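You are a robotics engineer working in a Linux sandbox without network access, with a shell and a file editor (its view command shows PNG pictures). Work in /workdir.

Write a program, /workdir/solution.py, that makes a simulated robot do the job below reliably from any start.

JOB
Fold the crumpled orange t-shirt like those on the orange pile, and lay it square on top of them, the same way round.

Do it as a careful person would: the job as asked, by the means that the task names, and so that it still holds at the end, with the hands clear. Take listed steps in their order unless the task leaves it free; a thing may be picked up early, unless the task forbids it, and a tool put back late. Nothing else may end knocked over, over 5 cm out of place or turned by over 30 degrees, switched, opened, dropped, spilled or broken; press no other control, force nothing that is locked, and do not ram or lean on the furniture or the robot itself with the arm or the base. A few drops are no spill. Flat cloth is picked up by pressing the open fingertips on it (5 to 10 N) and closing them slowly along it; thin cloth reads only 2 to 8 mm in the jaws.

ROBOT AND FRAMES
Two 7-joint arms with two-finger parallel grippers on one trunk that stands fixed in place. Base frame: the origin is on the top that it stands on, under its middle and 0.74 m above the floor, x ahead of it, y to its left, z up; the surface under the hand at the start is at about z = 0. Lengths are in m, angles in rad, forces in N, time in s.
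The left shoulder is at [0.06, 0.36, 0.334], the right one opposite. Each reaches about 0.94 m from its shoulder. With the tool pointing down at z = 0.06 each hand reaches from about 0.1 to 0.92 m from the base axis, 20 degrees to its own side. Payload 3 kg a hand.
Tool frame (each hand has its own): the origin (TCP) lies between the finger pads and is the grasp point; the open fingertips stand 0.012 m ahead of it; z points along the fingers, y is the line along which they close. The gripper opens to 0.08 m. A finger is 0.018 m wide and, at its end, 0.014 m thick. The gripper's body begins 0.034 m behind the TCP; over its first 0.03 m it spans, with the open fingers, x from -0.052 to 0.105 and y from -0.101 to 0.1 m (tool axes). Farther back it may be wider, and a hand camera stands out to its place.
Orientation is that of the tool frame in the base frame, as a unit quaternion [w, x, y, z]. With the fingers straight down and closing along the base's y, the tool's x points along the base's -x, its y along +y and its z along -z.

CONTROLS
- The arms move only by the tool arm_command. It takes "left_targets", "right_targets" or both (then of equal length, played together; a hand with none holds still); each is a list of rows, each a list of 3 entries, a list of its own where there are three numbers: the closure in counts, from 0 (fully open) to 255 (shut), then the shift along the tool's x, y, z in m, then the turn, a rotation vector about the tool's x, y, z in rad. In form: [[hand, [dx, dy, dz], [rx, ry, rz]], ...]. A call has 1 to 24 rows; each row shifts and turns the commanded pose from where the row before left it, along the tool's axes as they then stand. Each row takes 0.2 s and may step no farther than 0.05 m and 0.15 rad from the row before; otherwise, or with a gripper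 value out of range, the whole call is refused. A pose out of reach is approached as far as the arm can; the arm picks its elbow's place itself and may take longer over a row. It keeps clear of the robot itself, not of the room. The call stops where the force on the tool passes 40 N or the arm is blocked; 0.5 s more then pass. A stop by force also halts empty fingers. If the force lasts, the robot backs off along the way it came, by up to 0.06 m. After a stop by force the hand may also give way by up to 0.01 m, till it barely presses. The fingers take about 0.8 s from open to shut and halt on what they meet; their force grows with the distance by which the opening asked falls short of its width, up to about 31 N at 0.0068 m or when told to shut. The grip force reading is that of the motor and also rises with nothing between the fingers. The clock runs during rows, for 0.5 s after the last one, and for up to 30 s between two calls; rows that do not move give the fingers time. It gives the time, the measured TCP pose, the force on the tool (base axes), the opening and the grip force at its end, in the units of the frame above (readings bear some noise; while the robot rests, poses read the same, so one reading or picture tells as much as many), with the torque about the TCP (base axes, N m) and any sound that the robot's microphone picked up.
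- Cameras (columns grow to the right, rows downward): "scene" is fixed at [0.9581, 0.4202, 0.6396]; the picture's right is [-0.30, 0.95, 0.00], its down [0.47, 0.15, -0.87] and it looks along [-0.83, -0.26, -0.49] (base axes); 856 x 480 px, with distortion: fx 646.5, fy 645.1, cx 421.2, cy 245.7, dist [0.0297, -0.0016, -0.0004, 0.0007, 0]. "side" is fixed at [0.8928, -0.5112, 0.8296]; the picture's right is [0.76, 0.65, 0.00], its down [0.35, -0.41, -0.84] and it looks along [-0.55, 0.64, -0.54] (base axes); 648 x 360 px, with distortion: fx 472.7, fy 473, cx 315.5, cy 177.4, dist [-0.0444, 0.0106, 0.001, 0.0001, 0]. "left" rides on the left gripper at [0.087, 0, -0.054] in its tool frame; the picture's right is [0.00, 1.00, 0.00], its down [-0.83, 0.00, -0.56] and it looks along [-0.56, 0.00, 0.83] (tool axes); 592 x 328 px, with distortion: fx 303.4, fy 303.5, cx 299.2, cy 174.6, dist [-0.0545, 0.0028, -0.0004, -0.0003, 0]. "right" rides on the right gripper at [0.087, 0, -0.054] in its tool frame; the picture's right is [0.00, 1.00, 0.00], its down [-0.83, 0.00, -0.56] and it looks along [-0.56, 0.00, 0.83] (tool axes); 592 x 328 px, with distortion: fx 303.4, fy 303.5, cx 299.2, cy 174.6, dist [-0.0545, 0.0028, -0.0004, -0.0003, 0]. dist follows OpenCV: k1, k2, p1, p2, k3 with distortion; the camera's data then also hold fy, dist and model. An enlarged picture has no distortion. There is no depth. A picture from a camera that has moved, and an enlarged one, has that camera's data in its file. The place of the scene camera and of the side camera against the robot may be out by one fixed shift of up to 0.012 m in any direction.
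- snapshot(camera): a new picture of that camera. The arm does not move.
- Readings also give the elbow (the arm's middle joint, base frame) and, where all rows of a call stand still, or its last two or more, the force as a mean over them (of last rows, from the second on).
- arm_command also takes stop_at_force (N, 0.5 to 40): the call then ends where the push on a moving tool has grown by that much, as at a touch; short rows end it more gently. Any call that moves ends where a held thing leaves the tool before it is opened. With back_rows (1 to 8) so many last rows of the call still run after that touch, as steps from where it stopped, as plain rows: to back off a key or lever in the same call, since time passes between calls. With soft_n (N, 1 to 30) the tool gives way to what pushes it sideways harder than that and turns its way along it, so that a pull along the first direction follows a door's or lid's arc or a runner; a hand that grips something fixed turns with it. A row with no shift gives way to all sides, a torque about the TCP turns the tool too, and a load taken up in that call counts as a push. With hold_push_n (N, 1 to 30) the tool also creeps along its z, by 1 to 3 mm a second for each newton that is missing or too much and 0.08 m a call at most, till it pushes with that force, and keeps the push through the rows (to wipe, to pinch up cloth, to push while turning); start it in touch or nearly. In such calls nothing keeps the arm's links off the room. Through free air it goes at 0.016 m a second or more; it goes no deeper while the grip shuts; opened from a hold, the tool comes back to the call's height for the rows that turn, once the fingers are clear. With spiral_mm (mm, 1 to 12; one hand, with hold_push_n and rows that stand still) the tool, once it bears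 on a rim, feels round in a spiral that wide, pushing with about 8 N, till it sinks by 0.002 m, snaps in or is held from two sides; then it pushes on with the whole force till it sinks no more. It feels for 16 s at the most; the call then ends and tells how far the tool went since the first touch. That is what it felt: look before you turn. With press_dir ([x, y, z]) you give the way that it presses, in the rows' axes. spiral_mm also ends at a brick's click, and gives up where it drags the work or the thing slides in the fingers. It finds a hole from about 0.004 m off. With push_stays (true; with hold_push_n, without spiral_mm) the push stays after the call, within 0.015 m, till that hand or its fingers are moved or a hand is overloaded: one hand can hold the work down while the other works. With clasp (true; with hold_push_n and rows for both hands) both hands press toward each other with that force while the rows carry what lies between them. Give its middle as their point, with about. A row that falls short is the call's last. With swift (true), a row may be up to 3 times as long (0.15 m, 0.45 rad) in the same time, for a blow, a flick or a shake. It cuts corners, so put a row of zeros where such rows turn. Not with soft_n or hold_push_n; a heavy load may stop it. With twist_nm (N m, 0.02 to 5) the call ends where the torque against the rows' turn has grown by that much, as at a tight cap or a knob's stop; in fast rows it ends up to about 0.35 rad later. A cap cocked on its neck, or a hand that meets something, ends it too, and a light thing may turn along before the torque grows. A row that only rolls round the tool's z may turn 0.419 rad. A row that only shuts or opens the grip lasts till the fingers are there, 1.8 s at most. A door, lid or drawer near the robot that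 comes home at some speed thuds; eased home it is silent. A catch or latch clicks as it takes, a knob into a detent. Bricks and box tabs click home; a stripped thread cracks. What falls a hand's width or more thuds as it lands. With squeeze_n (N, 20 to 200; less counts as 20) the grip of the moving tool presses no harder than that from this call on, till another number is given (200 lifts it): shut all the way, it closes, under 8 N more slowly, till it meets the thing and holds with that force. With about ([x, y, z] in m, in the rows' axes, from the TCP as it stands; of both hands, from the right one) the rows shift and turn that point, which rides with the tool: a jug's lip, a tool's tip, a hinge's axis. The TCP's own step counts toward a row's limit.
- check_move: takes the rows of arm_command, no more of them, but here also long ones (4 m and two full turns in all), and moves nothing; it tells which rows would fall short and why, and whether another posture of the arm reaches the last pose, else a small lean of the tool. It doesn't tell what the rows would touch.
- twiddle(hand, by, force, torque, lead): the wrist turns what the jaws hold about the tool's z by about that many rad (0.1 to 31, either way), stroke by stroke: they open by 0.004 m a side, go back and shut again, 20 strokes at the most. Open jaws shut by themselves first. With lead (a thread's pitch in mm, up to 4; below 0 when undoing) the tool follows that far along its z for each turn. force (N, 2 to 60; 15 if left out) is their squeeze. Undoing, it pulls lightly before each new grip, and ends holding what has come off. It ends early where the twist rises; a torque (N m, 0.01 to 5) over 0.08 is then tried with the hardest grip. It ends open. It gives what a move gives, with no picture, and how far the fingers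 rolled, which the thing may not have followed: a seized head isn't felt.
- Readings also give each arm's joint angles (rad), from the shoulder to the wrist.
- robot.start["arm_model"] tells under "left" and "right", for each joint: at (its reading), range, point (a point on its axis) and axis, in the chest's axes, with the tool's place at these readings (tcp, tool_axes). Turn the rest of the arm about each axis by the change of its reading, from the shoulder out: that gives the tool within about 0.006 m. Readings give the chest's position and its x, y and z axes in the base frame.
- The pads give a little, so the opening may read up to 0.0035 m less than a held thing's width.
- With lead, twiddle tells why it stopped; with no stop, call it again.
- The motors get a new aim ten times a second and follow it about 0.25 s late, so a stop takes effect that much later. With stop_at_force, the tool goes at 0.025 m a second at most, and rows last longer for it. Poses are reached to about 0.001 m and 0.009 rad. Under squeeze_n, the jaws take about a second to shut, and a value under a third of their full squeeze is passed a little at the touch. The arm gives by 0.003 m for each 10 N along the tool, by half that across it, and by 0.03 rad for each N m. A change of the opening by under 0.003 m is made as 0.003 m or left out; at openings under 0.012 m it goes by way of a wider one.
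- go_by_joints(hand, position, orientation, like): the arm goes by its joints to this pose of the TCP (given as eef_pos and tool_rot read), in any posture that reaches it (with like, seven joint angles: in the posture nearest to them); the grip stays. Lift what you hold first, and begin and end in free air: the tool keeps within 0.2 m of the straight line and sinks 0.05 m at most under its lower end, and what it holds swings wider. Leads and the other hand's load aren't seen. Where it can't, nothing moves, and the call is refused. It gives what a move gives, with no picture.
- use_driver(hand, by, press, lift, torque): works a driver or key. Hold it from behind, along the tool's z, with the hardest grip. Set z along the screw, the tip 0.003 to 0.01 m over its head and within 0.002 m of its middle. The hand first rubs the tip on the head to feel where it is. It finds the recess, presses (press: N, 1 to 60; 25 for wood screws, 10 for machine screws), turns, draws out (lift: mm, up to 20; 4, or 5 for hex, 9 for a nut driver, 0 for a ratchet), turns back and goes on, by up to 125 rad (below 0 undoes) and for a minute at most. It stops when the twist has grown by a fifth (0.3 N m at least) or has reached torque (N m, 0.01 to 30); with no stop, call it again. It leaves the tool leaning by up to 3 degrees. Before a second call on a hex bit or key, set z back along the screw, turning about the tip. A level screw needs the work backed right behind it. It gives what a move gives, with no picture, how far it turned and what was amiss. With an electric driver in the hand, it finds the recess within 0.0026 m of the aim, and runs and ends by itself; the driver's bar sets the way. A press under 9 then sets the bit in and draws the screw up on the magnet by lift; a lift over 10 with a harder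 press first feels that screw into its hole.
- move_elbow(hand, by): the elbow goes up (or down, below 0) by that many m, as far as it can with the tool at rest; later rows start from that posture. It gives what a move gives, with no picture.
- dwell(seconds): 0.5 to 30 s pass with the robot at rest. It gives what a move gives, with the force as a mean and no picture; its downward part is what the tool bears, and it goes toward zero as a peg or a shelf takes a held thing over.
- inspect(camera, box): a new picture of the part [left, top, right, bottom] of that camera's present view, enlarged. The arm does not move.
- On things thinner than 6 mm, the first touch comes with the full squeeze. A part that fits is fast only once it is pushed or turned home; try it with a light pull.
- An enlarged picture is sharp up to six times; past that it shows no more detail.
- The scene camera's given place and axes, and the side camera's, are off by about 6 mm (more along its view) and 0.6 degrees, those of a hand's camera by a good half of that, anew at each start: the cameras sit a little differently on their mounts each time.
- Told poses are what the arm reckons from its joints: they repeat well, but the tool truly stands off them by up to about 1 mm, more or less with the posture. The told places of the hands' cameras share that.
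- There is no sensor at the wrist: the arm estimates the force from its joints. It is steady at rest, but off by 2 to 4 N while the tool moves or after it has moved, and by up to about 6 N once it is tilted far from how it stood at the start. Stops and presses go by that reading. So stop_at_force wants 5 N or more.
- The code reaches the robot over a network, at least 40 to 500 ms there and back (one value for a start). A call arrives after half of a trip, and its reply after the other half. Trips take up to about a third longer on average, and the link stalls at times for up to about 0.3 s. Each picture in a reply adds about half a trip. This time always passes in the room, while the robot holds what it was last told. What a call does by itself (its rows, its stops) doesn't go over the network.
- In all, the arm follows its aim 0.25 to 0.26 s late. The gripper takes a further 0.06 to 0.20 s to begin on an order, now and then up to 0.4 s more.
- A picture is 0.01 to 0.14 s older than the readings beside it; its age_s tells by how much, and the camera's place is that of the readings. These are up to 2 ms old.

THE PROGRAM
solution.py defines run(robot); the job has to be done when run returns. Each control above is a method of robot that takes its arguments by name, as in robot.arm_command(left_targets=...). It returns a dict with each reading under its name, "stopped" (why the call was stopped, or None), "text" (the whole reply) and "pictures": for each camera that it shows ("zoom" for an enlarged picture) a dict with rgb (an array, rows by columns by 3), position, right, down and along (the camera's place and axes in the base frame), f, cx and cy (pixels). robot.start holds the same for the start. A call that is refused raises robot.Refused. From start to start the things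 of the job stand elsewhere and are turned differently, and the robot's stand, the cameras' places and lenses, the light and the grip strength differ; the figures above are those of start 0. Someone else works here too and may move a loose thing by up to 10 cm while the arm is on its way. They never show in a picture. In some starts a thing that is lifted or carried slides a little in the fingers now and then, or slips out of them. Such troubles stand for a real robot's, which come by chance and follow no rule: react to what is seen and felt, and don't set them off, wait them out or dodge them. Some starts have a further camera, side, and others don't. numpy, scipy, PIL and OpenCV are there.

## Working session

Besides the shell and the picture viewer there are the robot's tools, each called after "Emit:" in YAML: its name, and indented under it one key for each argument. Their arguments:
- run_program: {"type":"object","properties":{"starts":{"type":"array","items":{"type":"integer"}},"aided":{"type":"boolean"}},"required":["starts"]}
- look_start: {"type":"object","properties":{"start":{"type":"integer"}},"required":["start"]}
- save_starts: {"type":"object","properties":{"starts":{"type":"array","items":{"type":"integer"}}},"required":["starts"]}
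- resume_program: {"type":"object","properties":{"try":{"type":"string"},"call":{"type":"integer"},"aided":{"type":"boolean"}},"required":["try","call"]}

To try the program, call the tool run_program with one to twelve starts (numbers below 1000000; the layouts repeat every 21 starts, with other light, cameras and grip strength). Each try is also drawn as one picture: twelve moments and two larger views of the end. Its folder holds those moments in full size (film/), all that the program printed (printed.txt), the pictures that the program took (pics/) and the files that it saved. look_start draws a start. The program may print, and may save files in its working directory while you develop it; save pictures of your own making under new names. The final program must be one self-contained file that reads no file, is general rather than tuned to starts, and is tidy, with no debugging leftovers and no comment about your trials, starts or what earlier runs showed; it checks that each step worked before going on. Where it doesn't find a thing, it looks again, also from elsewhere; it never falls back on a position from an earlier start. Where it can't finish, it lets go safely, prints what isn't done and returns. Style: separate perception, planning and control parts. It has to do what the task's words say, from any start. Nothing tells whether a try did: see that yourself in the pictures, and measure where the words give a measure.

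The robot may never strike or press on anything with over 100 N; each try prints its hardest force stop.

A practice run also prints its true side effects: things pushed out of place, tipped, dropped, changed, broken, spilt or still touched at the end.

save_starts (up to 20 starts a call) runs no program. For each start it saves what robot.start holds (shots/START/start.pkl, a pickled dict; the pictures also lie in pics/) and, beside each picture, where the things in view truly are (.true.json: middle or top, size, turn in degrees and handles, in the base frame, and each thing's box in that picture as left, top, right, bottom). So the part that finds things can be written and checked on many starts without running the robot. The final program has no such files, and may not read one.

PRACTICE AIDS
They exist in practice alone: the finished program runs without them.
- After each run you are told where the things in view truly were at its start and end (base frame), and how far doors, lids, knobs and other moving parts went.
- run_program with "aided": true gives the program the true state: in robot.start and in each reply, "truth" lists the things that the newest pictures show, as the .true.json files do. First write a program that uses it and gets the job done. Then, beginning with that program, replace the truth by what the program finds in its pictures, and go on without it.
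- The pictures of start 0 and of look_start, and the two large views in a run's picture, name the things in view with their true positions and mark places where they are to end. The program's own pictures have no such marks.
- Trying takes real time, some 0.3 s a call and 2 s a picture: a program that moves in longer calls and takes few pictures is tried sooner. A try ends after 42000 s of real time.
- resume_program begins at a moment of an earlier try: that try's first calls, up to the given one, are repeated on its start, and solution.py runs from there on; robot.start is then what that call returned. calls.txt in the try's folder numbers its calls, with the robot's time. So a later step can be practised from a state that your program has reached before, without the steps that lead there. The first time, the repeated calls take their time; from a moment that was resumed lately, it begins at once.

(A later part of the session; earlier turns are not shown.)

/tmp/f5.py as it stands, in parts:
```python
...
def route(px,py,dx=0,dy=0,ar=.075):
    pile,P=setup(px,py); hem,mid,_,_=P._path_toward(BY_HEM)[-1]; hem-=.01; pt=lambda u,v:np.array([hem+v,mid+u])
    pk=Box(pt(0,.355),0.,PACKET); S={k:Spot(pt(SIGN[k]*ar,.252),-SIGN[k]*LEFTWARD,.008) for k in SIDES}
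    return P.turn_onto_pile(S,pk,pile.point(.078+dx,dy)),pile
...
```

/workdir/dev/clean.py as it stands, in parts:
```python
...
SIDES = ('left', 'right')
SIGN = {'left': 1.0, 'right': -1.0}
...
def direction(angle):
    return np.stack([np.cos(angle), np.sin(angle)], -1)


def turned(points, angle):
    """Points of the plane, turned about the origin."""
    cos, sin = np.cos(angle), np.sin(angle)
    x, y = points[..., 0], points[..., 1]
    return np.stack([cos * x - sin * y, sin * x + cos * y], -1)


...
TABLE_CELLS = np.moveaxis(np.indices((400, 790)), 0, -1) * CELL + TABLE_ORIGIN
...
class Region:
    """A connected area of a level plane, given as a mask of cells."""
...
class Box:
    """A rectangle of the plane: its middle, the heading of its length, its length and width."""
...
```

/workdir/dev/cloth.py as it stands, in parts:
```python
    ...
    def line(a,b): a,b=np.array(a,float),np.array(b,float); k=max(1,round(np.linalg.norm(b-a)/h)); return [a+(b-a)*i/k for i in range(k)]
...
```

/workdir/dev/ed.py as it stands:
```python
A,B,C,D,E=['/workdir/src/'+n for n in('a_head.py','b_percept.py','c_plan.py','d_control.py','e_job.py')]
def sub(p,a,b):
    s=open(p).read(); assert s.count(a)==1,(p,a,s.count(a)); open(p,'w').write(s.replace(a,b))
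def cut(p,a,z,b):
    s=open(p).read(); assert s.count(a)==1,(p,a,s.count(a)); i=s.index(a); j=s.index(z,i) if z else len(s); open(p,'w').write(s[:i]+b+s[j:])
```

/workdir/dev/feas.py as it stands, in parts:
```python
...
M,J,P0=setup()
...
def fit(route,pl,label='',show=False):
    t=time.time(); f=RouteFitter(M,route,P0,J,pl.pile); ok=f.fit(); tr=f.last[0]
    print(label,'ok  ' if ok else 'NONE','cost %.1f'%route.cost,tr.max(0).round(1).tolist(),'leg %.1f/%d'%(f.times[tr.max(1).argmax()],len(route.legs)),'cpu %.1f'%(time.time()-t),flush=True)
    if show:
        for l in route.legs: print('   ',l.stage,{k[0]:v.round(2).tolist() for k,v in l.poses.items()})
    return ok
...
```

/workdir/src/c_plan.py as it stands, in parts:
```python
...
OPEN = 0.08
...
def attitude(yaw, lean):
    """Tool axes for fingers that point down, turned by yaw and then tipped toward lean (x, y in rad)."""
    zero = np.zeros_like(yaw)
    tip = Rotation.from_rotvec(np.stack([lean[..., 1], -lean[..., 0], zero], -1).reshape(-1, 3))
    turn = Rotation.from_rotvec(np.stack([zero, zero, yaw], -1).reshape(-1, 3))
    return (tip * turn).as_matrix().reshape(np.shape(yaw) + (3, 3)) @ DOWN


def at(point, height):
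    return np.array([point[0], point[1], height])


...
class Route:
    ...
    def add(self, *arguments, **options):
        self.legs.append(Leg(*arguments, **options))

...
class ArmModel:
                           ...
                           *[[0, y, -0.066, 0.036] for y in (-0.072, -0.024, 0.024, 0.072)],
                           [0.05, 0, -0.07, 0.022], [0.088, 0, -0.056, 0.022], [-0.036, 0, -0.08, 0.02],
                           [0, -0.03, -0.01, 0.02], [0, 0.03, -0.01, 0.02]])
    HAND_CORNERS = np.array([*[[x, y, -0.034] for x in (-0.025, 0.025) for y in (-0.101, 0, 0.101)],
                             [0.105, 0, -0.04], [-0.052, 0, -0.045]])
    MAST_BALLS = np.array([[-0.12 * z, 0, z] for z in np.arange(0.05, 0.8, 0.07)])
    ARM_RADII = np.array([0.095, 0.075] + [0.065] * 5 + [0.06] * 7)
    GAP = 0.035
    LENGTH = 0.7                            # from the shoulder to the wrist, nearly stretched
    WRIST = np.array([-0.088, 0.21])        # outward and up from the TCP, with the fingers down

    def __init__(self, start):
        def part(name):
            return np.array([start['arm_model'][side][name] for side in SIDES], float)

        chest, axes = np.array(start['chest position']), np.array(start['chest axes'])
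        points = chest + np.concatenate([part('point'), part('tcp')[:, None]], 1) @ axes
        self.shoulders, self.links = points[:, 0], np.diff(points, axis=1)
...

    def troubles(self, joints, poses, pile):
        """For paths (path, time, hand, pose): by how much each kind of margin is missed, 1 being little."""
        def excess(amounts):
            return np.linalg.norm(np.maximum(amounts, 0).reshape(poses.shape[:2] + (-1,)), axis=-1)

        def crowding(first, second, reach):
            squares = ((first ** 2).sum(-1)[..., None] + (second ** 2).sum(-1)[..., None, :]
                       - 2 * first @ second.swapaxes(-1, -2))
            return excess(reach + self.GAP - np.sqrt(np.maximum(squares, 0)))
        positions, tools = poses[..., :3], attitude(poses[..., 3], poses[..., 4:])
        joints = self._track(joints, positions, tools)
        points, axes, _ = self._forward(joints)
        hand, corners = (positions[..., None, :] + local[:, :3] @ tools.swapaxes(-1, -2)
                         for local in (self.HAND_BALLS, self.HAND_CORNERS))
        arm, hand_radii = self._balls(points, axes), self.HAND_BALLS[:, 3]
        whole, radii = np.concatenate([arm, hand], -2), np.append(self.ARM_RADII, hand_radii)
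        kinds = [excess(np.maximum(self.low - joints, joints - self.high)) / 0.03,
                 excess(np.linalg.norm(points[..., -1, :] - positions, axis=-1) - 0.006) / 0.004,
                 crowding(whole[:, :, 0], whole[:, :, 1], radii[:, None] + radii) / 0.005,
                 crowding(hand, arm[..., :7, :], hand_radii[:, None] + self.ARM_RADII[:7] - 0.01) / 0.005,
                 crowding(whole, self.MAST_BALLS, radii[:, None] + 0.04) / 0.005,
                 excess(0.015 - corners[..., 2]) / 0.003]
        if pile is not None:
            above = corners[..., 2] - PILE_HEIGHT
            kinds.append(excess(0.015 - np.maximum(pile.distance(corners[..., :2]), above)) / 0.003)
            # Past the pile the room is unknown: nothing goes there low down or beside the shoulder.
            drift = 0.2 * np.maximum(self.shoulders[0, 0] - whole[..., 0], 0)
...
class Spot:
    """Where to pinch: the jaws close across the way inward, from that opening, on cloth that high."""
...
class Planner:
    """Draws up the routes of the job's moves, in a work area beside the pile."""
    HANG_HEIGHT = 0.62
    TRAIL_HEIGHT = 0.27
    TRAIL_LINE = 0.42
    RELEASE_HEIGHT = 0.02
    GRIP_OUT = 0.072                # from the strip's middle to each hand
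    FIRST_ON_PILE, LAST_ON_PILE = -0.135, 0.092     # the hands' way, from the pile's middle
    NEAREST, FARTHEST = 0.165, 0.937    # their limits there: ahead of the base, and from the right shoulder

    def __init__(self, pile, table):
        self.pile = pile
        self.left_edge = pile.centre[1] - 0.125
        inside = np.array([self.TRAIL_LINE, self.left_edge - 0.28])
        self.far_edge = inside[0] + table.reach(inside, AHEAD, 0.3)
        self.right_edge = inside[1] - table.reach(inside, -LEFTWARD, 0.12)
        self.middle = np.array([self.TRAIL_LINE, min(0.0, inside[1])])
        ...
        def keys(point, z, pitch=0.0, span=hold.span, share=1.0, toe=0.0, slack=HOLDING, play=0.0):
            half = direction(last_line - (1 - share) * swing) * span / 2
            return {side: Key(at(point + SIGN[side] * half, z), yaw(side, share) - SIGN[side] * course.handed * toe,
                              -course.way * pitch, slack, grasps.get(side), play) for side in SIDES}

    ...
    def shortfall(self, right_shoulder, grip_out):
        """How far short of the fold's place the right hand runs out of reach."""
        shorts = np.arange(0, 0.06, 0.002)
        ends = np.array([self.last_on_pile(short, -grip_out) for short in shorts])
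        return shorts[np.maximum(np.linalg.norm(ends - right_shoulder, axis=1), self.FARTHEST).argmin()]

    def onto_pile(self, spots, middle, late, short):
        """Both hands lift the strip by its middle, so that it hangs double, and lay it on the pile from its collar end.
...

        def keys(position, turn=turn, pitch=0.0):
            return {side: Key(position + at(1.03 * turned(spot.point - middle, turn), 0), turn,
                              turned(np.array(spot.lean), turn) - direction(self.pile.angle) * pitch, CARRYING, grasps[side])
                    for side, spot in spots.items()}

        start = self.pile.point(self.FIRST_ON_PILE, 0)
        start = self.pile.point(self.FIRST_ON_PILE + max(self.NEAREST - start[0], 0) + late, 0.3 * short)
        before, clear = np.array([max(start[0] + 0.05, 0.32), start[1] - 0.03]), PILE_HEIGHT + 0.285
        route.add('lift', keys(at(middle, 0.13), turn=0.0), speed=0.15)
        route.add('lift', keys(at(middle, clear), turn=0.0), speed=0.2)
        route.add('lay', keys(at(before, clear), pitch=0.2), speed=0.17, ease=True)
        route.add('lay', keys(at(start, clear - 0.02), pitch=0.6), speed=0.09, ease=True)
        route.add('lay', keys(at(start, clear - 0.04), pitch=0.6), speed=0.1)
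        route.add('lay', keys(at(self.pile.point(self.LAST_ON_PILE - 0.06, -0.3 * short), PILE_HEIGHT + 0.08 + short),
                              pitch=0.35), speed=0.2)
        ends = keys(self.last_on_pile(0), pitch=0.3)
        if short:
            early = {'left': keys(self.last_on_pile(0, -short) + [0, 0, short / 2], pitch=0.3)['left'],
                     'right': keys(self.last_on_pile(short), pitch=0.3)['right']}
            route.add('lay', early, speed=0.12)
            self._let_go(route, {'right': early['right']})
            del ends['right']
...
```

```bash
cd /workdir; for s in 2 13 20 0; do echo == $s; cut -c1-330 runs/017_start$s/log.txt | grep -v -E "^    (reach|lift)" | sed -n '8,200p'; done | head -230
```

```text
== 2
shoulder [0.06, -0.36, 0.334]
   onto_pile {'left': [0.44, 0.042], 'right': [0.44, -0.114]} [0.0, 0.024] cpu 0.0
   fit ok cost 8.2 worst [0.0, 2.0, 0.0, 0.0, 0.0, 0.0, 0.0, 0.2] at leg 18.2 cpu 0.9
    lay {'l': [0.32, 0.628, 0.325, -1.557, -0.2, -0.201], 'r': [0.32, 0.468, 0.325, 1.561, -0.147, 0.591]}
    lay {'l': [0.232, 0.658, 0.305, -1.558, -0.6, -0.201], 'r': [0.232, 0.498, 0.305, 1.559, -0.552, 0.628]}
    lay {'l': [0.232, 0.658, 0.285, -1.557, -0.592, -0.2], 'r': [0.232, 0.498, 0.285, 1.549, -0.588, 0.617]}
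    lay {'l': [0.399, 0.644, 0.144, -1.559, -0.345, -0.203], 'r': [0.399, 0.483, 0.144, 1.565, -0.116, 0.962]}
    lay {'l': [0.459, 0.627, 0.087, -1.557, -0.3, -0.2], 'r': [0.435, 0.474, 0.128, 1.548, 0.056, 0.969]}
    leave {'r': [0.435, 0.474, 0.128, 1.548, 0.056, 0.969]}
    leave {'r': [0.435, 0.474, 0.168, 1.548, 0.056, 0.969]}
    leave {'r': [0.435, 0.474, 0.258, 1.524, 0.096, 0.984]}
    leave {'l': [0.459, 0.651, 0.075, -1.543, -0.295, 0.125]}
    leave {'l': [0.459, 0.651, 0.075, -1.543, -0.295, 0.125]}
    leave {'l': [0.459, 0.651, 0.115, -1.543, -0.295, 0.125]}
    leave {'l': [0.459, 0.651, 0.205, -1.543, -0.295, 0.125]}
    return {'r': [0.42, 0.1, 0.4, 0.021, -0.06, 0.023]}
    return {'l': [0.443, 0.614, 0.353, -0.772, -0.448, 0.062], 'r': [0.391, -0.05, 0.52, 0.011, -0.205, 0.011]}
    return {'l': [0.427, 0.577, 0.5, 0.0, -0.6, 0.0], 'r': [0.363, -0.2, 0.64, 0.0, -0.35, 0.0]}
   _send 15 rows t=15.3 real=30 ok {}
        l p=[0.439, 0.046, 0.324] F=[-0.6, -1.0, 0.6] w=0.0800 q=[0.8, -0.2, -0.2, 2.4, 0.2, 0.9, -1.0]
        r p=[0.439, -0.118, 0.325] F=[-1.3, 1.2, -0.6] w=0.0800 q=[0.9, -0.4, -0.4, 2.5, 0.3, 0.8, -1.2] cpu 0.0
   _send 24 rows t=21.0 real=40 ok {}
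        l p=[0.233, 0.661, 0.307] F=[1.6, 0.5, 0.7] w=0.0800 q=[0.3, -0.5, -1.0, 2.4, -0.6, 1.7, -2.0]
        r p=[0.232, 0.498, 0.305] F=[-0.2, 0.3, 0.7] w=0.0800 q=[1.2, 1.1, 0.1, 0.7, 0.7, 1.0, -0.6] cpu 0.0
   _send 11 rows t=24.3 real=47 ok {}
        l p=[0.46, 0.63, 0.088] F=[0.9, 0.5, 2.9] w=0.0800 q=[1.6, -0.7, -2.2, 2.1, -0.6, 1.1, -1.7]
        r p=[0.436, 0.474, 0.128] F=[-0.2, 1.7, -0.6] w=0.0800 q=[1.1, 1.4, 0.1, 0.6, 0.8, 0.3, -1.2] cpu 0.0
dist 0.9370220751465783 aim [0.435, 0.474, 0.128, 1.548, 0.056, 0.969] is [0.436, 0.474, 0.128, 1.544, 0.056, 0.969]
   _send 2 rows t=26.1 real=50 ok {}
        l p=[0.46, 0.709, 0.189] F=[2.0, -0.2, -0.2] w=0.0302 q=[1.5, -0.6, -2.1, 1.9, -0.5, 1.3, -1.9] cpu 0.0
True
   _send 1 rows t=27.8 real=53 ok {}
        r p=[0.436, 0.477, 0.128] F=[-0.5, 1.1, 0.8] w=0.0296 q=[1.1, 1.5, 0.1, 0.5, 0.8, 0.3, -1.1] cpu 0.0
dist 0.9400732633747222 aim [0.437, 0.477, 0.128, 1.548, 0.056, 0.969] is [0.436, 0.477, 0.128, 1.545, 0.058, 0.972] [1.12, 1.46, 0.1, 0.52, 0.81, 0.35, -1.11] None clock: 27.8
left_eef_pos: [0.4603, 0.7091, 0.1889]
left_tool_rot: [-0.039, 0.693, 0.699, -0.174]
left_wrist_force: [1.9, -0.1, -0.2]
left_moment: [0.03, 0.15, -
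   _send 1 rows t=29.5 real=56 ok {}
        r p=[0.437, 0.479, 0.128] F=[-1.6, 1.9, -0.4] w=0.0296 q=[1.0, 1.5, 0.5, 0.5, 0.2, 0.3, -0.9] cpu 0.0
dist 0.9420261154086971 aim [0.438, 0.481, 0.128, 1.548, 0.056, 0.969] is [0.437, 0.479, 0.128, 1.55, 0.056, 0.969] [1.01, 1.52, 0.48, 0.5, 0.24, 0.32, -0.93] None clock: 29.5
left_eef_pos: [0.4604, 0.7091, 0.1889]
left_tool_rot: [-0.039, 0.693, 0.699, -0.174]
left_wrist_force: [2.0, -0.1, -0.1]
left_moment: [0.04, 0.15, -
   _send 1 rows t=30.7 real=58 ok {}
        r p=[0.437, 0.479, 0.127] F=[-0.9, 1.3, 0.9] w=0.0296 q=[1.0, 1.5, 0.5, 0.5, 0.2, 0.3, -0.9] cpu 0.0
dist 0.9421137522146675 aim [0.44, 0.485, 0.128, 1.548, 0.056, 0.969] is [0.437, 0.479, 0.127, 1.55, 0.054, 0.97] [1.02, 1.53, 0.48, 0.46, 0.25, 0.33, -0.93] None clock: 30.7
left_eef_pos: [0.4603, 0.7091, 0.1889]
left_tool_rot: [-0.039, 0.693, 0.699, -0.174]
left_wrist_force: [2.1, 0.0, -0.2]
left_moment: [0.03, 0.17, -0
   _send 1 rows t=31.8 real=60 ok {}
        r p=[0.437, 0.479, 0.129] F=[-1.4, 1.7, 1.1] w=0.0296 q=[1.0, 1.6, 0.5, 0.4, 0.2, 0.3, -0.9] cpu 0.0
dist 0.9422528654835707 aim [0.442, 0.488, 0.128, 1.548, 0.056, 0.969] is [0.437, 0.479, 0.129, 1.55, 0.053, 0.972] [1.02, 1.56, 0.5, 0.43, 0.21, 0.34, -0.91] None clock: 31.8
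left_eef_pos: [0.4603, 0.7091, 0.1889]
left_tool_rot: [-0.039, 0.693, 0.699, -0.174]
left_wrist_force: [2.0, -0.1, -0.1]
left_moment: [0.04, 0.14, -
   _send 1 rows t=32.9 real=63 ok {}
        r p=[0.437, 0.479, 0.128] F=[-1.3, 1.8, 1.0] w=0.0296 q=[1.0, 1.6, 0.5, 0.4, 0.2, 0.3, -0.9] cpu 0.0
dist 0.9420932606233843 aim [0.443, 0.492, 0.128, 1.548, 0.056, 0.969] is [0.437, 0.479, 0.128, 1.55, 0.054, 0.97] [1.02, 1.56, 0.5, 0.43, 0.21, 0.34, -0.91] None clock: 32.9
left_eef_pos: [0.4603, 0.7091, 0.1889]
left_tool_rot: [-0.039, 0.693, 0.699, -0.174]
left_wrist_force: [2.0, -0.1, -0.1]
left_moment: [0.03, 0.14, -
   _send 1 rows t=34.0 real=65 ok {}
        r p=[0.437, 0.479, 0.129] F=[-0.8, 1.7, 1.6] w=0.0296 q=[1.0, 1.5, 0.6, 0.5, 0.0, 0.3, -0.9] cpu 0.0
dist 0.9420875887686876 aim [0.445, 0.496, 0.128, 1.548, 0.056, 0.969] is [0.437, 0.479, 0.129, 1.55, 0.057, 0.968] [0.96, 1.53, 0.61, 0.52, 0.03, 0.3, -0.85] None clock: 34.0
left_eef_pos: [0.4602, 0.7092, 0.1889]
left_tool_rot: [-0.039, 0.693, 0.699, -0.174]
left_wrist_force: [2.0, -0.1, 0.0]
left_moment: [0.03, 0.13, -0
   _send 1 rows t=35.3 real=67 ok {}
        r p=[0.427, 0.456, 0.129] F=[-0.8, 2.6, 0.2] w=0.0296 q=[0.8, 1.3, 0.6, 1.0, 0.1, 0.1, -0.9] cpu 0.0
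== 13
shoulder [0.06, -0.36, 0.334]
   onto_pile {'left': [0.44, 0.042], 'right': [0.44, -0.114]} [0.0, 0.02] cpu 0.0
   fit ok cost 4.1 worst [0.0, 1.0, 0.0, 0.0, 0.0, 0.0, 0.0, 0.1] at leg 18.2 cpu 2.6
    lay {'l': [0.32, 0.619, 0.325, -1.551, -0.2, -0.203], 'r': [0.32, 0.458, 0.325, 1.537, -0.16, 0.518]}
    lay {'l': [0.234, 0.649, 0.305, -1.554, -0.6, -0.204], 'r': [0.234, 0.488, 0.305, 1.539, -0.564, 0.555]}
    lay {'l': [0.234, 0.649, 0.285, -1.556, -0.592, -0.198], 'r': [0.234, 0.488, 0.285, 1.538, -0.565, 0.556]}
    lay {'l': [0.401, 0.637, 0.14, -1.554, -0.342, -0.196], 'r': [0.401, 0.476, 0.14, 1.544, -0.173, 0.794]}
    lay {'l': [0.461, 0.623, 0.085, -1.555, -0.302, -0.123], 'r': [0.441, 0.468, 0.121, 1.503, 0.072, 0.876]}
    leave {'r': [0.441, 0.468, 0.121, 1.503, 0.072, 0.876]}
    leave {'r': [0.441, 0.468, 0.161, 1.503, 0.072, 0.876]}
    leave {'r': [0.441, 0.468, 0.251, 1.423, 0.162, 0.882]}
    leave {'l': [0.461, 0.643, 0.075, -1.528, -0.275, 0.136]}
    leave {'l': [0.461, 0.643, 0.075, -1.528, -0.275, 0.136]}
    leave {'l': [0.461, 0.643, 0.115, -1.528, -0.275, 0.136]}
    leave {'l': [0.461, 0.643, 0.205, -1.528, -0.275, 0.136]}
    return {'r': [0.42, 0.1, 0.4, 0.079, -0.245, 0.062]}
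    return {'l': [0.445, 0.606, 0.353, -0.764, -0.438, 0.068], 'r': [0.391, -0.05, 0.52, 0.04, -0.297, 0.031]}
    return {'l': [0.429, 0.569, 0.5, 0.0, -0.6, 0.0], 'r': [0.363, -0.2, 0.64, 0.0, -0.35, 0.0]}
   _send 15 rows t=11.8 real=25 ok {}
        l p=[0.44, 0.045, 0.325] F=[-0.2, -0.6, -1.3] w=0.0799 q=[0.8, -0.2, -0.1, 2.4, 0.1, 0.9, -1.0]
        r p=[0.44, -0.117, 0.325] F=[-0.2, 1.4, 0.2] w=0.0799 q=[0.9, -0.4, -0.4, 2.5, 0.3, 0.8, -1.2] cpu 0.0
   _send 24 rows t=17.3 real=37 ok {}
        l p=[0.234, 0.65, 0.306] F=[1.2, -0.9, -0.1] w=0.0799 q=[0.2, -0.5, -1.0, 2.4, -0.5, 1.7, -2.0]
        r p=[0.235, 0.489, 0.305] F=[-1.3, 0.7, 1.8] w=0.0799 q=[1.2, 1.1, 0.2, 0.5, 0.6, 1.2, -0.5] cpu 0.0
   _send 11 rows t=20.1 real=45 ok {}
        l p=[0.46, 0.625, 0.086] F=[-0.5, 0.3, -0.1] w=0.0799 q=[0.3, 0.6, -0.9, 2.2, 0.5, 0.9, -2.5]
        r p=[0.441, 0.469, 0.121] F=[-1.6, 1.8, 4.4] w=0.0799 q=[1.1, 1.4, 0.1, 0.6, 0.6, 0.4, -0.9] cpu 0.0
dist 0.93706807400103 aim [0.441, 0.468, 0.121, 1.503, 0.072, 0.876] is [0.441, 0.469, 0.121, 1.5, 0.073, 0.876]
   _send 2 rows t=21.6 real=50 ok {}
        l p=[0.46, 0.704, 0.186] F=[0.5, -0.2, -1.8] w=0.0304 q=[0.2, 0.5, -1.0, 2.0, 0.3, 1.2, -2.5] cpu 0.0
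True
   _send 1 rows t=23.1 real=54 ok {}
        r p=[0.443, 0.471, 0.12] F=[-1.5, 0.7, 2.3] w=0.0304 q=[1.1, 1.5, 0.1, 0.4, 0.5, 0.4, -0.8] cpu 0.0
dist 0.9399197542939504 aim [0.443, 0.472, 0.121, 1.503, 0.072, 0.876] is [0.443, 0.471, 0.12, 1.499, 0.078, 0.871] [1.1, 1.52, 0.11, 0.42, 0.52, 0.44, -0.82] None clock: 23.1
left_eef_pos: [0.4598, 0.7044, 0.1856]
left_tool_rot: [-0.066, 0.693, 0.702, -0.149]
left_wrist_force: [0.4, -0.5, -1.7]
left_moment: [0.08, -0.03, 
   _send 1 rows t=23.9 real=56 ok {}
        r p=[0.443, 0.471, 0.12] F=[-2.0, 0.9, 2.2] w=0.0304 q=[1.1, 1.5, 0.1, 0.4, 0.5, 0.4, -0.8] cpu 0.0
dist 0.9400515973668678 aim [0.444, 0.476, 0.121, 1.503, 0.072, 0.876] is [0.443, 0.471, 0.12, 1.499, 0.078, 0.871] [1.1, 1.5, 0.13, 0.45, 0.51, 0.42, -0.83] None clock: 23.9
left_eef_pos: [0.4597, 0.7044, 0.1856]
left_tool_rot: [-0.066, 0.693, 0.702, -0.149]
left_wrist_force: [0.4, -0.5, -1.7]
left_moment: [0.1, -0.04, -
   _send 1 rows t=24.7 real=58 ok {}
        r p=[0.443, 0.471, 0.12] F=[-2.0, 0.8, 2.1] w=0.0304 q=[1.1, 1.5, 0.1, 0.4, 0.5, 0.4, -0.8] cpu 0.0
dist 0.9400309355079757 aim [0.446, 0.479, 0.121, 1.503, 0.072, 0.876] is [0.443, 0.471, 0.12, 1.499, 0.078, 0.871] [1.1, 1.5, 0.13, 0.45, 0.51, 0.42, -0.83] None clock: 24.7
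left_eef_pos: [0.4597, 0.7044, 0.1856]
left_tool_rot: [-0.066, 0.693, 0.702, -0.149]
left_wrist_force: [0.5, -0.4, -1.7]
left_moment: [0.08, -0.02, 
   _send 1 rows t=25.5 real=59 ok {}
        r p=[0.443, 0.471, 0.12] F=[-2.1, 1.9, 2.6] w=0.0304 q=[1.1, 1.5, 0.1, 0.4, 0.5, 0.4, -0.8] cpu 0.0
dist 0.9400764648218781 aim [0.448, 0.483, 0.121, 1.503, 0.072, 0.876] is [0.443, 0.471, 0.12, 1.499, 0.078, 0.871] [1.1, 1.5, 0.13, 0.45, 0.51, 0.42, -0.83] None clock: 25.5
left_eef_pos: [0.4597, 0.7044, 0.1856]
left_tool_rot: [-0.066, 0.693, 0.702, -0.149]
left_wrist_force: [0.5, -0.4, -1.8]
left_moment: [0.09, -0.03, 
   _send 1 rows t=26.3 real=60 ok {}
        r p=[0.443, 0.471, 0.12] F=[-2.2, 1.9, 2.4] w=0.0304 q=[1.1, 1.5, 0.1, 0.4, 0.5, 0.4, -0.8] cpu 0.0
dist 0.9401061602351086 aim [0.449, 0.487, 0.121, 1.503, 0.072, 0.876] is [0.443, 0.471, 0.12, 1.499, 0.078, 0.871] [1.1, 1.5, 0.13, 0.45, 0.51, 0.42, -0.83] None clock: 26.3
left_eef_pos: [0.4597, 0.7044, 0.1856]
left_tool_rot: [-0.066, 0.693, 0.702, -0.149]
left_wrist_force: [0.5, -0.4, -1.8]
left_moment: [0.09, -0.03, 
   _send 1 rows t=27.2 real=62 SHORT None {}
        r p=[0.443, 0.471, 0.12] F=[-1.6, 1.7, 1.1] w=0.0304 q=[1.1, 1.5, 0.1, 0.4, 0.5, 0.4, -0.8] cpu 0.0
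dist 0.9401220344785032 aim [0.451, 0.49, 0.121, 1.503, 0.072, 0.876] is [0.443, 0.471, 0.12, 1.499, 0.078, 0.871] [1.1, 1.5, 0.13, 0.45, 0.5, 0.42, -0.83] None clock: 27.2
left_eef_pos: [0.4597, 0.7044, 0.1856]
left_tool_rot: [-0.066, 0.693, 0.702, -0.149]
left_wrist_force: [0.5, -0.4, -1.8]
left_moment: [0.08, -0.03, 
   _send 1 rows t=28.1 real=64 ok {}
        r p=[0.441, 0.468, 0.122] F=[-1.2, 1.3, 2.2] w=0.0304 q=[1.1, 1.4, 0.1, 0.6, 0.7, 0.3, -1.0] cpu 0.0
== 20
shoulder [0.06, -0.36, 0.334]
   onto_pile {'left': [0.44, 0.042], 'right': [0.44, -0.102]} [0.0, 0.0] cpu 0.0
   fit NONE cost 264.9 worst [0.0, 3.4, 11.6, 0.0, 0.0, 0.0, 0.0, 2.3] at leg 9.0 cpu 0.3
   onto_pile {'left': [0.44, 0.042], 'right': [0.44, -0.102]} [0.01, 0.0] cpu 0.0
   fit ok cost 21.2 worst [1.5, 2.4, 1.1, 0.0, 0.0, 0.0, 0.0, 0.5] at leg 8.0 cpu 1.3
    lay {'l': [0.32, 0.576, 0.325, -1.58, -0.197, -0.2], 'r': [0.32, 0.428, 0.325, 1.35, -0.128, 0.363]}
    lay {'l': [0.175, 0.606, 0.305, -1.526, -0.488, -0.129], 'r': [0.175, 0.458, 0.305, 1.269, -0.846, 0.268]}
    lay {'l': [0.175, 0.606, 0.285, -1.568, -0.426, -0.156], 'r': [0.175, 0.458, 0.285, 1.261, -0.858, 0.258]}
    lay {'l': [0.309, 0.606, 0.12, -1.597, -0.378, -0.267], 'r': [0.309, 0.458, 0.12, 1.356, -0.112, 0.422]}
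    lay {'l': [0.369, 0.606, 0.075, -1.615, -0.345, 0.134], 'r': [0.369, 0.458, 0.075, 1.364, -0.133, 0.575]}
    leave {'l': [0.369, 0.606, 0.075, -1.615, -0.345, 0.134], 'r': [0.369, 0.458, 0.075, 1.364, -0.133, 0.575]}
    leave {'l': [0.369, 0.606, 0.115, -1.615, -0.345, 0.134], 'r': [0.369, 0.458, 0.115, 1.364, -0.133, 0.575]}
    leave {'l': [0.369, 0.606, 0.205, -1.645, -0.494, -0.045], 'r': [0.369, 0.458, 0.205, 1.364, -0.13, 0.579]}
    return {'r': [0.42, 0.1, 0.4, 0.0, -0.002, -0.002]}
    return {'l': [0.352, 0.569, 0.353, -0.822, -0.544, -0.02], 'r': [0.391, -0.05, 0.52, 0.0, -0.176, -0.001]}
    return {'l': [0.337, 0.532, 0.5, 0.0, -0.6, 0.0], 'r': [0.363, -0.2, 0.64, 0.0, -0.35, 0.0]}
   _send 15 rows t=10.4 real=22 ok {}
        l p=[0.439, 0.046, 0.325] F=[-1.0, -2.0, -1.1] w=0.0800 q=[0.8, -0.2, -0.1, 2.4, 0.2, 0.9, -1.0]
        r p=[0.439, -0.105, 0.325] F=[-0.7, -1.0, -1.4] w=0.0800 q=[0.7, -0.3, -0.1, 2.5, 0.2, 0.9, -0.9] cpu 0.0
   _send 24 rows t=15.8 real=33 SHORT None {}
        l p=[0.236, 0.596, 0.316] F=[0.0, -2.2, -1.4] w=0.0800 q=[0.0, -0.8, -0.8, 2.6, -0.5, 1.6, -1.9]
        r p=[0.243, 0.443, 0.314] F=[1.6, -1.7, -0.3] w=0.0800 q=[1.1, 1.1, 0.3, 0.4, 0.3, 1.4, -0.1] cpu 0.0
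MISHAP a hand fell short clock: 15.8
left_eef_pos: [0.2355, 0.5955, 0.3156]
left_tool_rot: [-0.078, 0.686, 0.701, -0.181]
left_wrist_force: [0.0, -2.2, -1.4]
left_moment: [0.38, 0.18, 0.05]
left_width: 0.08
left_gripper_force: 0.0
left_joint angles: [0.044, -0.768, -0.754, 2.578, -0.515, 1.623, -1.908]
left_elbow: [-0.114, 0.4238, 0.603]
right_eef_pos: [0.2429, 0.4428, 0.3138]
right_tool_rot: [-0.103, -0.58, 0.761, 0.274]
== 0
shoulder [0.06, -0.36, 0.334]
   onto_pile {'left': [0.44, 0.042], 'right': [0.44, -0.102]} [0.0, 0.0] cpu 0.0
   fit NONE cost 18.9 worst [2.9, 1.7, 0.5, 0.0, 0.0, 0.0, 0.0, 0.2] at leg 9.0 cpu 1.1
   onto_pile {'left': [0.44, 0.042], 'right': [0.44, -0.102]} [0.01, 0.0] cpu 0.0
   fit NONE cost 39.4 worst [0.0, 0.9, 3.8, 0.0, 0.0, 0.0, 0.0, 2.5] at leg 9.0 cpu 0.5
   onto_pile {'left': [0.44, 0.042], 'right': [0.44, -0.102]} [0.0, 0.006] cpu 0.0
   fit NONE cost 123.5 worst [0.0, 1.9, 7.0, 0.0, 0.0, 0.0, 0.0, 2.6] at leg 9.0 cpu 0.6
   onto_pile {'left': [0.44, 0.042], 'right': [0.44, -0.102]} [0.02, 0.0] cpu 0.0
   fit ok cost 6.2 worst [0.0, 1.8, 0.1, 0.0, 0.0, 0.0, 0.0, 0.1] at leg 14.0 cpu 0.7
    lay {'l': [0.318, 0.572, 0.325, -1.548, -0.194, -0.204], 'r': [0.322, 0.423, 0.325, 1.564, -0.154, 0.335]}
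    lay {'l': [0.2, 0.602, 0.305, -1.538, -0.575, -0.199], 'r': [0.204, 0.453, 0.305, 1.55, -0.66, 0.347]}
    lay {'l': [0.2, 0.602, 0.285, -1.539, -0.538, -0.196], 'r': [0.204, 0.453, 0.285, 1.542, -0.739, 0.349]}
    lay {'l': [0.347, 0.605, 0.12, -1.559, -0.24, -0.187], 'r': [0.351, 0.456, 0.12, 1.566, -0.24, 0.49]}
    lay {'l': [0.407, 0.606, 0.075, -1.539, -0.223, 0.132], 'r': [0.411, 0.458, 0.075, 1.573, -0.046, 0.766]}
    leave {'l': [0.407, 0.606, 0.075, -1.539, -0.223, 0.132], 'r': [0.411, 0.458, 0.075, 1.573, -0.046, 0.766]}
    leave {'l': [0.407, 0.606, 0.115, -1.539, -0.223, 0.132], 'r': [0.411, 0.458, 0.115, 1.573, -0.046, 0.766]}
    leave {'l': [0.407, 0.606, 0.205, -1.536, -0.145, 0.089], 'r': [0.411, 0.458, 0.205, 1.573, -0.043, 0.779]}
    return {'r': [0.42, 0.1, 0.4, -0.001, 0.001, -0.003]}
    return {'l': [0.394, 0.57, 0.35, -0.767, -0.38, 0.029], 'r': [0.391, -0.05, 0.52, -0.0, -0.175, -0.001]}
    return {'l': [0.377, 0.53, 0.5, 0.0, -0.6, 0.0], 'r': [0.363, -0.2, 0.64, 0.0, -0.35, 0.0]}
   _send 15 rows t=13.3 real=31 ok {}
        l p=[0.441, 0.044, 0.326] F=[0.3, 0.2, -0.4] w=0.0801 q=[0.8, -0.2, -0.1, 2.4, 0.2, 0.9, -1.1]
        r p=[0.44, -0.104, 0.324] F=[-0.2, 1.4, -0.5] w=0.0801 q=[0.8, -0.3, -0.2, 2.5, 0.1, 0.9, -1.1] cpu 0.0
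   _send 24 rows t=19.7 real=42 ok {}
        l p=[0.202, 0.601, 0.285] F=[2.0, -0.8, 1.3] w=0.0801 q=[0.1, -0.7, -0.8, 2.6, -0.6, 1.7, -1.9]
        r p=[0.204, 0.453, 0.285] F=[0.3, -1.2, -1.3] w=0.0801 q=[1.1, 1.1, 0.3, 0.6, 0.5, 1.3, -0.4] cpu 0.0
   _send 10 rows t=23.3 real=50 ok {}
        l p=[0.41, 0.606, 0.075] F=[1.5, -0.8, -0.3] w=0.0801 q=[0.5, 0.5, -1.0, 2.5, 0.4, 0.5, -2.3]
        r p=[0.411, 0.458, 0.074] F=[-2.3, 1.1, 0.9] w=0.0801 q=[1.0, 1.4, 0.3, 0.8, 0.4, 0.4, -0.9] cpu 0.0
dist 0.9267554748217028 aim [0.411, 0.458, 0.075, 1.573, -0.046, 0.766] is [0.411, 0.458, 0.074, 1.572, -0.044, 0.768]
   _send 15 rows t=28.2 real=58 ok {}
        l p=[0.378, 0.53, 0.5] F=[1.8, -0.2, 0.6] w=0.0801 q=[1.1, 1.0, -2.1, 1.9, 0.2, 2.1, -1.2]
        r p=[0.363, -0.2, 0.639] F=[0.4, 0.3, -3.2] w=0.0801 q=[1.1, -0.4, -0.5, 1.6, 0.0, 2.2, 0.7] cpu 0.0
```

```bash
cd /workdir; python3 - <<'EOF'
import numpy as np
from scipy.spatial.transform import Rotation as R
import sys; sys.path.insert(0,'dev')
exec(open('src/a_head.py').read()); exec(open('src/b_percept.py').read()); exec(open('src/c_plan.py').read())
S=np.array([.06,-.36,.334])
def wd(p,z):
    v=p-.2104*z-S; a=v@z; return np.hypot(a,np.linalg.norm(v-a*z)-.088)
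w,x,y,z=[-0.103,-0.58,0.761,0.274]; print(wd(np.array([0.2429,0.4428,0.3138]),R.from_quat([x,y,z,w]).as_matrix()[:,2]))
for p in ([0.437,0.479,0.128,1.55,0.054,0.97],[0.443,0.471,0.12,1.499,0.078,0.871],[0.435,0.474,0.128,1.548,0.056,0.969],[0.235,0.489,0.305,1.539,-0.564,0.555],[0.204,0.453,0.285,1.542,-0.739,0.349],[0.175,0.458,0.305,1.269,-0.846,0.268],[0.411,0.458,0.075,1.573,-0.046,0.766]):
    p=np.array(p); print(p,wd(p[:3],attitude(p[3],p[4:])[:,2]).round(4))
EOF
```

```text
0.7193862313482787
[0.437 0.479 0.128 1.55  0.054 0.97 ] 0.7163
[0.443 0.471 0.12  1.499 0.078 0.871] 0.7154
[0.435 0.474 0.128 1.548 0.056 0.969] 0.711
[ 0.235  0.489  0.305  1.539 -0.564  0.555] 0.718
[ 0.204  0.453  0.285  1.542 -0.739  0.349] 0.7168
[ 0.175  0.458  0.305  1.269 -0.846  0.268] 0.7341
[ 0.411  0.458  0.075  1.573 -0.046  0.766] 0.7085
```

```bash
cd /workdir; PYTHONPATH=dev python3 - <<'EOF'
from ed import *
sub(C,"""                 excess(np.linalg.norm(points[..., -1, :] - positions, axis=-1) - 0.006) / 0.004,
""","""                 excess(self._stretch(positions, tools[..., 2]) - self.LENGTH) / 0.003,
""")
sub(C,"    def troubles(self, joints, poses, pile):",'''    def _stretch(self, positions, fingers):
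        """The least distance from each shoulder to its wrist, which circles the fingers' line."""
        offset = positions - self.WRIST[1] * fingers - self.shoulders
        return np.hypot((offset * fingers).sum(-1), np.linalg.norm(np.cross(offset, fingers), axis=-1) + self.WRIST[0])

    def troubles(self, joints, poses, pile):''')
sub(C,"LENGTH = 0.7                            #","LENGTH = 0.708                          #")
sub(C,"np.array([-0.088, 0.21])        #","np.array([-0.088, 0.2104])      #")
sub(C,"FIRST_ON_PILE, LAST_ON_PILE = -0.135, 0.092","FIRST_ON_PILE, LAST_ON_PILE = -0.115, 0.092")
sub(C,"NEAREST, FARTHEST = 0.165, 0.937","NEAREST, FARTHEST = 0.195, 0.937")
sub(C,"""        route.add('lay', keys(at(start, clear - 0.02), pitch=0.6), speed=0.09, ease=True)
        route.add('lay', keys(at(start, clear - 0.04), pitch=0.6), speed=0.1)
""","""        route.add('lay', keys(at(start, clear - 0.02), pitch=0.6), speed=0.09, ease=True)
        route.add('lay', keys(at(start, clear - 0.065), pitch=0.6), speed=0.1)
""")
sub(C,"max(start[0] + 0.05, 0.32)","max(start[0] + 0.03, 0.32)")
EOF
cat > dev/f2.py <<'EOF'
exec(open('/workdir/dev/feas.py').read())
rs=np.random.RandomState(int(sys.argv[3]) if len(sys.argv)>3 else 0)
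def planner(px,py,a=0.):
    pile=Box(np.array([px,py]),a,np.array([.235,.205]))
    c=TABLE_CELLS; return Planner(pile,Region((c[...,0]<px+.37)&(c[...,1]>py-1.05)&(c[...,1]<py+.14)))
for px,py in eval(sys.argv[1]):
  for rep in range(int(sys.argv[2])):
    P=planner(px+rs.uniform(-.008,.008),py+rs.uniform(-.008,.008),rs.uniform(-.02,.05)); shoulder=M.shoulders[1]
    far = P.shortfall(shoulder, Planner.GRIP_OUT) > 0
    middle, up, spots = np.array([.44, -.03])+rs.uniform(-.04,.04,2), -direction(rs.uniform(-.3,.3)), {}
    for side in SIDES:
        inward, stretched = turned(up, SIGN[side] * np.pi / 2), far and side == 'right'
        spots[side] = Spot(middle - (.072 + .012 * stretched) * inward, inward, 0.003, OPEN, (0.4 if stretched else 0.2) * inward)
    short = P.shortfall(shoulder, 1.03 * np.linalg.norm(spots['right'].point - middle))
    for late,more in ((0,0),(.01,0),(0,.006),(.02,0)):
        if fit(P.onto_pile(spots,middle,late,short+more),P,f'{px} {py} late {late} short {short+more:.3f}',len(sys.argv)>4): break
EOF
export OMP_NUM_THREADS=1 OPENBLAS_NUM_THREADS=1; python3 dev/f2.py "[(.27,.53),(.32,.53),(.32,.48),(.37,.58)]" 6 > /tmp/a.txt & python3 dev/f2.py "[(.37,.48),(.32,.38),(.32,.33),(.37,.38),(.37,.43)]" 4 > /tmp/b.txt; wait; cat /tmp/a.txt /tmp/b.txt
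```

```text
0.27 0.53 late 0 short 0.000 ok   cost 2.1 [0.0, 0.0, 0.3, 0.0, 0.0, 0.0, 0.0, 0.1] leg 9.0/17 cpu 1.2
0.27 0.53 late 0 short 0.000 ok   cost 3.6 [0.0, 0.2, 0.0, 0.0, 0.0, 0.0, 0.0, 0.7] leg 11.0/17 cpu 0.6
0.27 0.53 late 0 short 0.000 ok   cost 2.2 [0.0, 0.3, 0.2, 0.0, 0.0, 0.0, 0.0, 0.2] leg 8.0/17 cpu 1.1
0.27 0.53 late 0 short 0.000 ok   cost 2.5 [0.0, 0.2, 0.1, 0.0, 0.0, 0.0, 0.0, 0.1] leg 11.0/17 cpu 1.1
0.27 0.53 late 0 short 0.000 ok   cost 1.8 [0.0, 0.1, 0.1, 0.0, 0.0, 0.0, 0.0, 0.1] leg 11.0/17 cpu 1.1
0.27 0.53 late 0 short 0.000 ok   cost 2.8 [0.0, 0.7, 0.1, 0.0, 0.0, 0.0, 0.0, 0.2] leg 11.0/17 cpu 0.8
0.32 0.53 late 0 short 0.000 ok   cost 5.3 [0.0, 0.2, 0.1, 0.0, 0.0, 0.0, 0.0, 1.0] leg 11.0/17 cpu 0.6
0.32 0.53 late 0 short 0.000 ok   cost 2.4 [0.0, 0.1, 0.0, 0.0, 0.0, 0.0, 0.0, 0.1] leg 10.0/17 cpu 1.1
0.32 0.53 late 0 short 0.000 ok   cost 4.3 [0.0, 0.4, 0.0, 0.0, 0.0, 0.0, 0.0, 0.9] leg 11.0/17 cpu 0.5
0.32 0.53 late 0 short 0.000 ok   cost 2.3 [0.0, 0.0, 0.0, 0.0, 0.0, 0.0, 0.0, 0.1] leg 11.0/17 cpu 1.0
0.32 0.53 late 0 short 0.000 ok   cost 2.4 [0.0, 0.3, 0.0, 0.0, 0.0, 0.0, 0.0, 0.1] leg 9.0/17 cpu 1.1
0.32 0.53 late 0 short 0.000 ok   cost 2.8 [0.0, 0.4, 0.0, 0.0, 0.0, 0.0, 0.0, 0.1] leg 9.0/17 cpu 1.0
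0.32 0.48 late 0 short 0.000 ok   cost 4.3 [0.0, 0.8, 0.0, 0.0, 0.0, 0.0, 0.0, 0.8] leg 11.0/17 cpu 0.5
0.32 0.48 late 0 short 0.000 ok   cost 1.0 [0.0, 0.0, 0.0, 0.0, 0.0, 0.0, 0.0, 0.5] leg 11.0/17 cpu 0.8
0.32 0.48 late 0 short 0.000 ok   cost 12.7 [0.0, 0.0, 0.3, 0.0, 0.0, 0.0, 0.0, 2.5] leg 11.0/17 cpu 0.5
0.32 0.48 late 0 short 0.000 ok   cost 0.9 [0.0, 0.3, 0.2, 0.0, 0.0, 0.0, 0.0, 0.1] leg 10.0/17 cpu 1.0
0.32 0.48 late 0 short 0.000 ok   cost 4.8 [0.0, 0.2, 0.0, 0.0, 0.0, 0.0, 0.0, 1.5] leg 11.0/17 cpu 0.6
0.32 0.48 late 0 short 0.000 ok   cost 2.6 [0.0, 0.7, 0.4, 0.0, 0.0, 0.0, 0.0, 0.8] leg 11.0/17 cpu 0.9
0.37 0.58 late 0 short 0.032 NONE cost 36.9 [1.7, 3.4, 0.0, 0.0, 0.0, 0.0, 0.0, 2.5] leg 9.0/21 cpu 0.4
0.37 0.58 late 0.01 short 0.032 NONE cost 30.2 [0.0, 2.9, 0.0, 0.0, 0.0, 0.0, 0.0, 2.5] leg 8.0/21 cpu 0.4
0.37 0.58 late 0 short 0.038 ok   cost 9.1 [0.0, 0.2, 0.0, 0.0, 0.0, 0.0, 0.0, 1.5] leg 15.0/21 cpu 1.0
0.37 0.58 late 0 short 0.032 ok   cost 5.3 [0.0, 0.5, 0.0, 0.0, 0.0, 0.0, 0.0, 0.1] leg 8.0/21 cpu 0.9
0.37 0.58 late 0 short 0.032 NONE cost 25.6 [0.0, 2.3, 0.0, 0.0, 0.0, 0.0, 0.0, 2.6] leg 15.0/21 cpu 0.7
0.37 0.58 late 0.01 short 0.032 ok   cost 5.5 [0.0, 0.3, 0.0, 0.0, 0.0, 0.0, 0.0, 0.2] leg 11.0/21 cpu 2.3
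0.37 0.58 late 0 short 0.026 ok   cost 4.5 [0.0, 0.2, 0.0, 0.0, 0.0, 0.0, 0.0, 0.4] leg 15.0/21 cpu 1.6
0.37 0.58 late 0 short 0.026 ok   cost 4.8 [0.0, 0.2, 0.0, 0.0, 0.0, 0.0, 0.0, 0.5] leg 15.0/21 cpu 0.7
0.37 0.58 late 0 short 0.032 ok   cost 5.2 [0.0, 0.5, 0.0, 0.0, 0.0, 0.0, 0.0, 0.1] leg 8.0/21 cpu 0.9
0.37 0.48 late 0 short 0.000 ok   cost 1.9 [0.0, 0.5, 0.0, 0.0, 0.0, 0.0, 0.0, 0.1] leg 8.0/17 cpu 1.1
0.37 0.48 late 0 short 0.000 ok   cost 1.9 [0.0, 0.0, 0.0, 0.0, 0.0, 0.0, 0.0, 0.0] leg 11.0/17 cpu 1.0
0.37 0.48 late 0 short 0.000 ok   cost 3.1 [0.0, 0.1, 0.0, 0.0, 0.0, 0.0, 0.0, 1.0] leg 11.0/17 cpu 0.5
0.37 0.48 late 0 short 0.000 ok   cost 2.1 [0.0, 0.0, 0.0, 0.0, 0.0, 0.0, 0.0, 0.4] leg 11.0/17 cpu 0.5
0.32 0.38 late 0 short 0.000 ok   cost 1.1 [0.0, 0.0, 0.0, 0.0, 0.0, 0.0, 0.0, 0.3] leg 11.0/17 cpu 0.7
0.32 0.38 late 0 short 0.000 ok   cost 0.6 [0.0, 0.0, 0.0, 0.0, 0.0, 0.0, 0.0, 0.2] leg 11.0/17 cpu 1.0
0.32 0.38 late 0 short 0.000 ok   cost 0.6 [0.0, 0.0, 0.0, 0.0, 0.0, 0.0, 0.0, 0.0] leg 9.0/17 cpu 0.6
0.32 0.38 late 0 short 0.000 ok   cost 0.6 [0.0, 0.0, 0.1, 0.0, 0.0, 0.0, 0.0, 0.1] leg 6.8/17 cpu 1.4
0.32 0.33 late 0 short 0.000 ok   cost 1.9 [0.0, 0.0, 0.0, 0.0, 0.0, 0.0, 0.0, 0.2] leg 11.0/17 cpu 1.5
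0.32 0.33 late 0 short 0.000 ok   cost 1.4 [0.1, 0.0, 0.0, 0.0, 0.0, 0.0, 0.0, 0.0] leg 10.0/17 cpu 1.1
0.32 0.33 late 0 short 0.000 ok   cost 2.0 [0.1, 0.0, 0.0, 0.0, 0.0, 0.0, 0.0, 0.2] leg 11.0/17 cpu 1.0
0.32 0.33 late 0 short 0.000 ok   cost 1.5 [0.3, 0.0, 0.0, 0.0, 0.0, 0.0, 0.0, 0.4] leg 0.7/17 cpu 0.7
0.37 0.38 late 0 short 0.000 ok   cost 0.6 [0.0, 0.0, 0.0, 0.0, 0.0, 0.0, 0.0, 0.1] leg 11.0/17 cpu 1.1
0.37 0.38 late 0 short 0.000 ok   cost 0.9 [0.0, 0.0, 0.1, 0.0, 0.0, 0.0, 0.0, 0.0] leg 12.0/17 cpu 0.9
0.37 0.38 late 0 short 0.000 ok   cost 1.0 [0.0, 0.0, 0.1, 0.0, 0.0, 0.0, 0.0, 0.1] leg 11.0/17 cpu 1.2
0.37 0.38 late 0 short 0.000 ok   cost 0.5 [0.0, 0.0, 0.0, 0.0, 0.0, 0.0, 0.0, 0.1] leg 7.0/17 cpu 1.3
0.37 0.43 late 0 short 0.000 ok   cost 0.8 [0.0, 0.0, 0.0, 0.0, 0.0, 0.0, 0.0, 0.3] leg 11.0/17 cpu 1.1
0.37 0.43 late 0 short 0.000 ok   cost 4.8 [0.0, 0.0, 0.0, 0.0, 0.0, 0.0, 0.0, 1.5] leg 11.0/17 cpu 0.6
0.37 0.43 late 0 short 0.000 ok   cost 12.2 [0.0, 0.0, 0.0, 0.0, 0.0, 0.0, 0.0, 2.5] leg 11.0/17 cpu 0.2
0.37 0.43 late 0 short 0.000 ok   cost 0.7 [0.0, 0.0, 0.0, 0.0, 0.0, 0.0, 0.0, 0.1] leg 11.0/17 cpu 0.9
```

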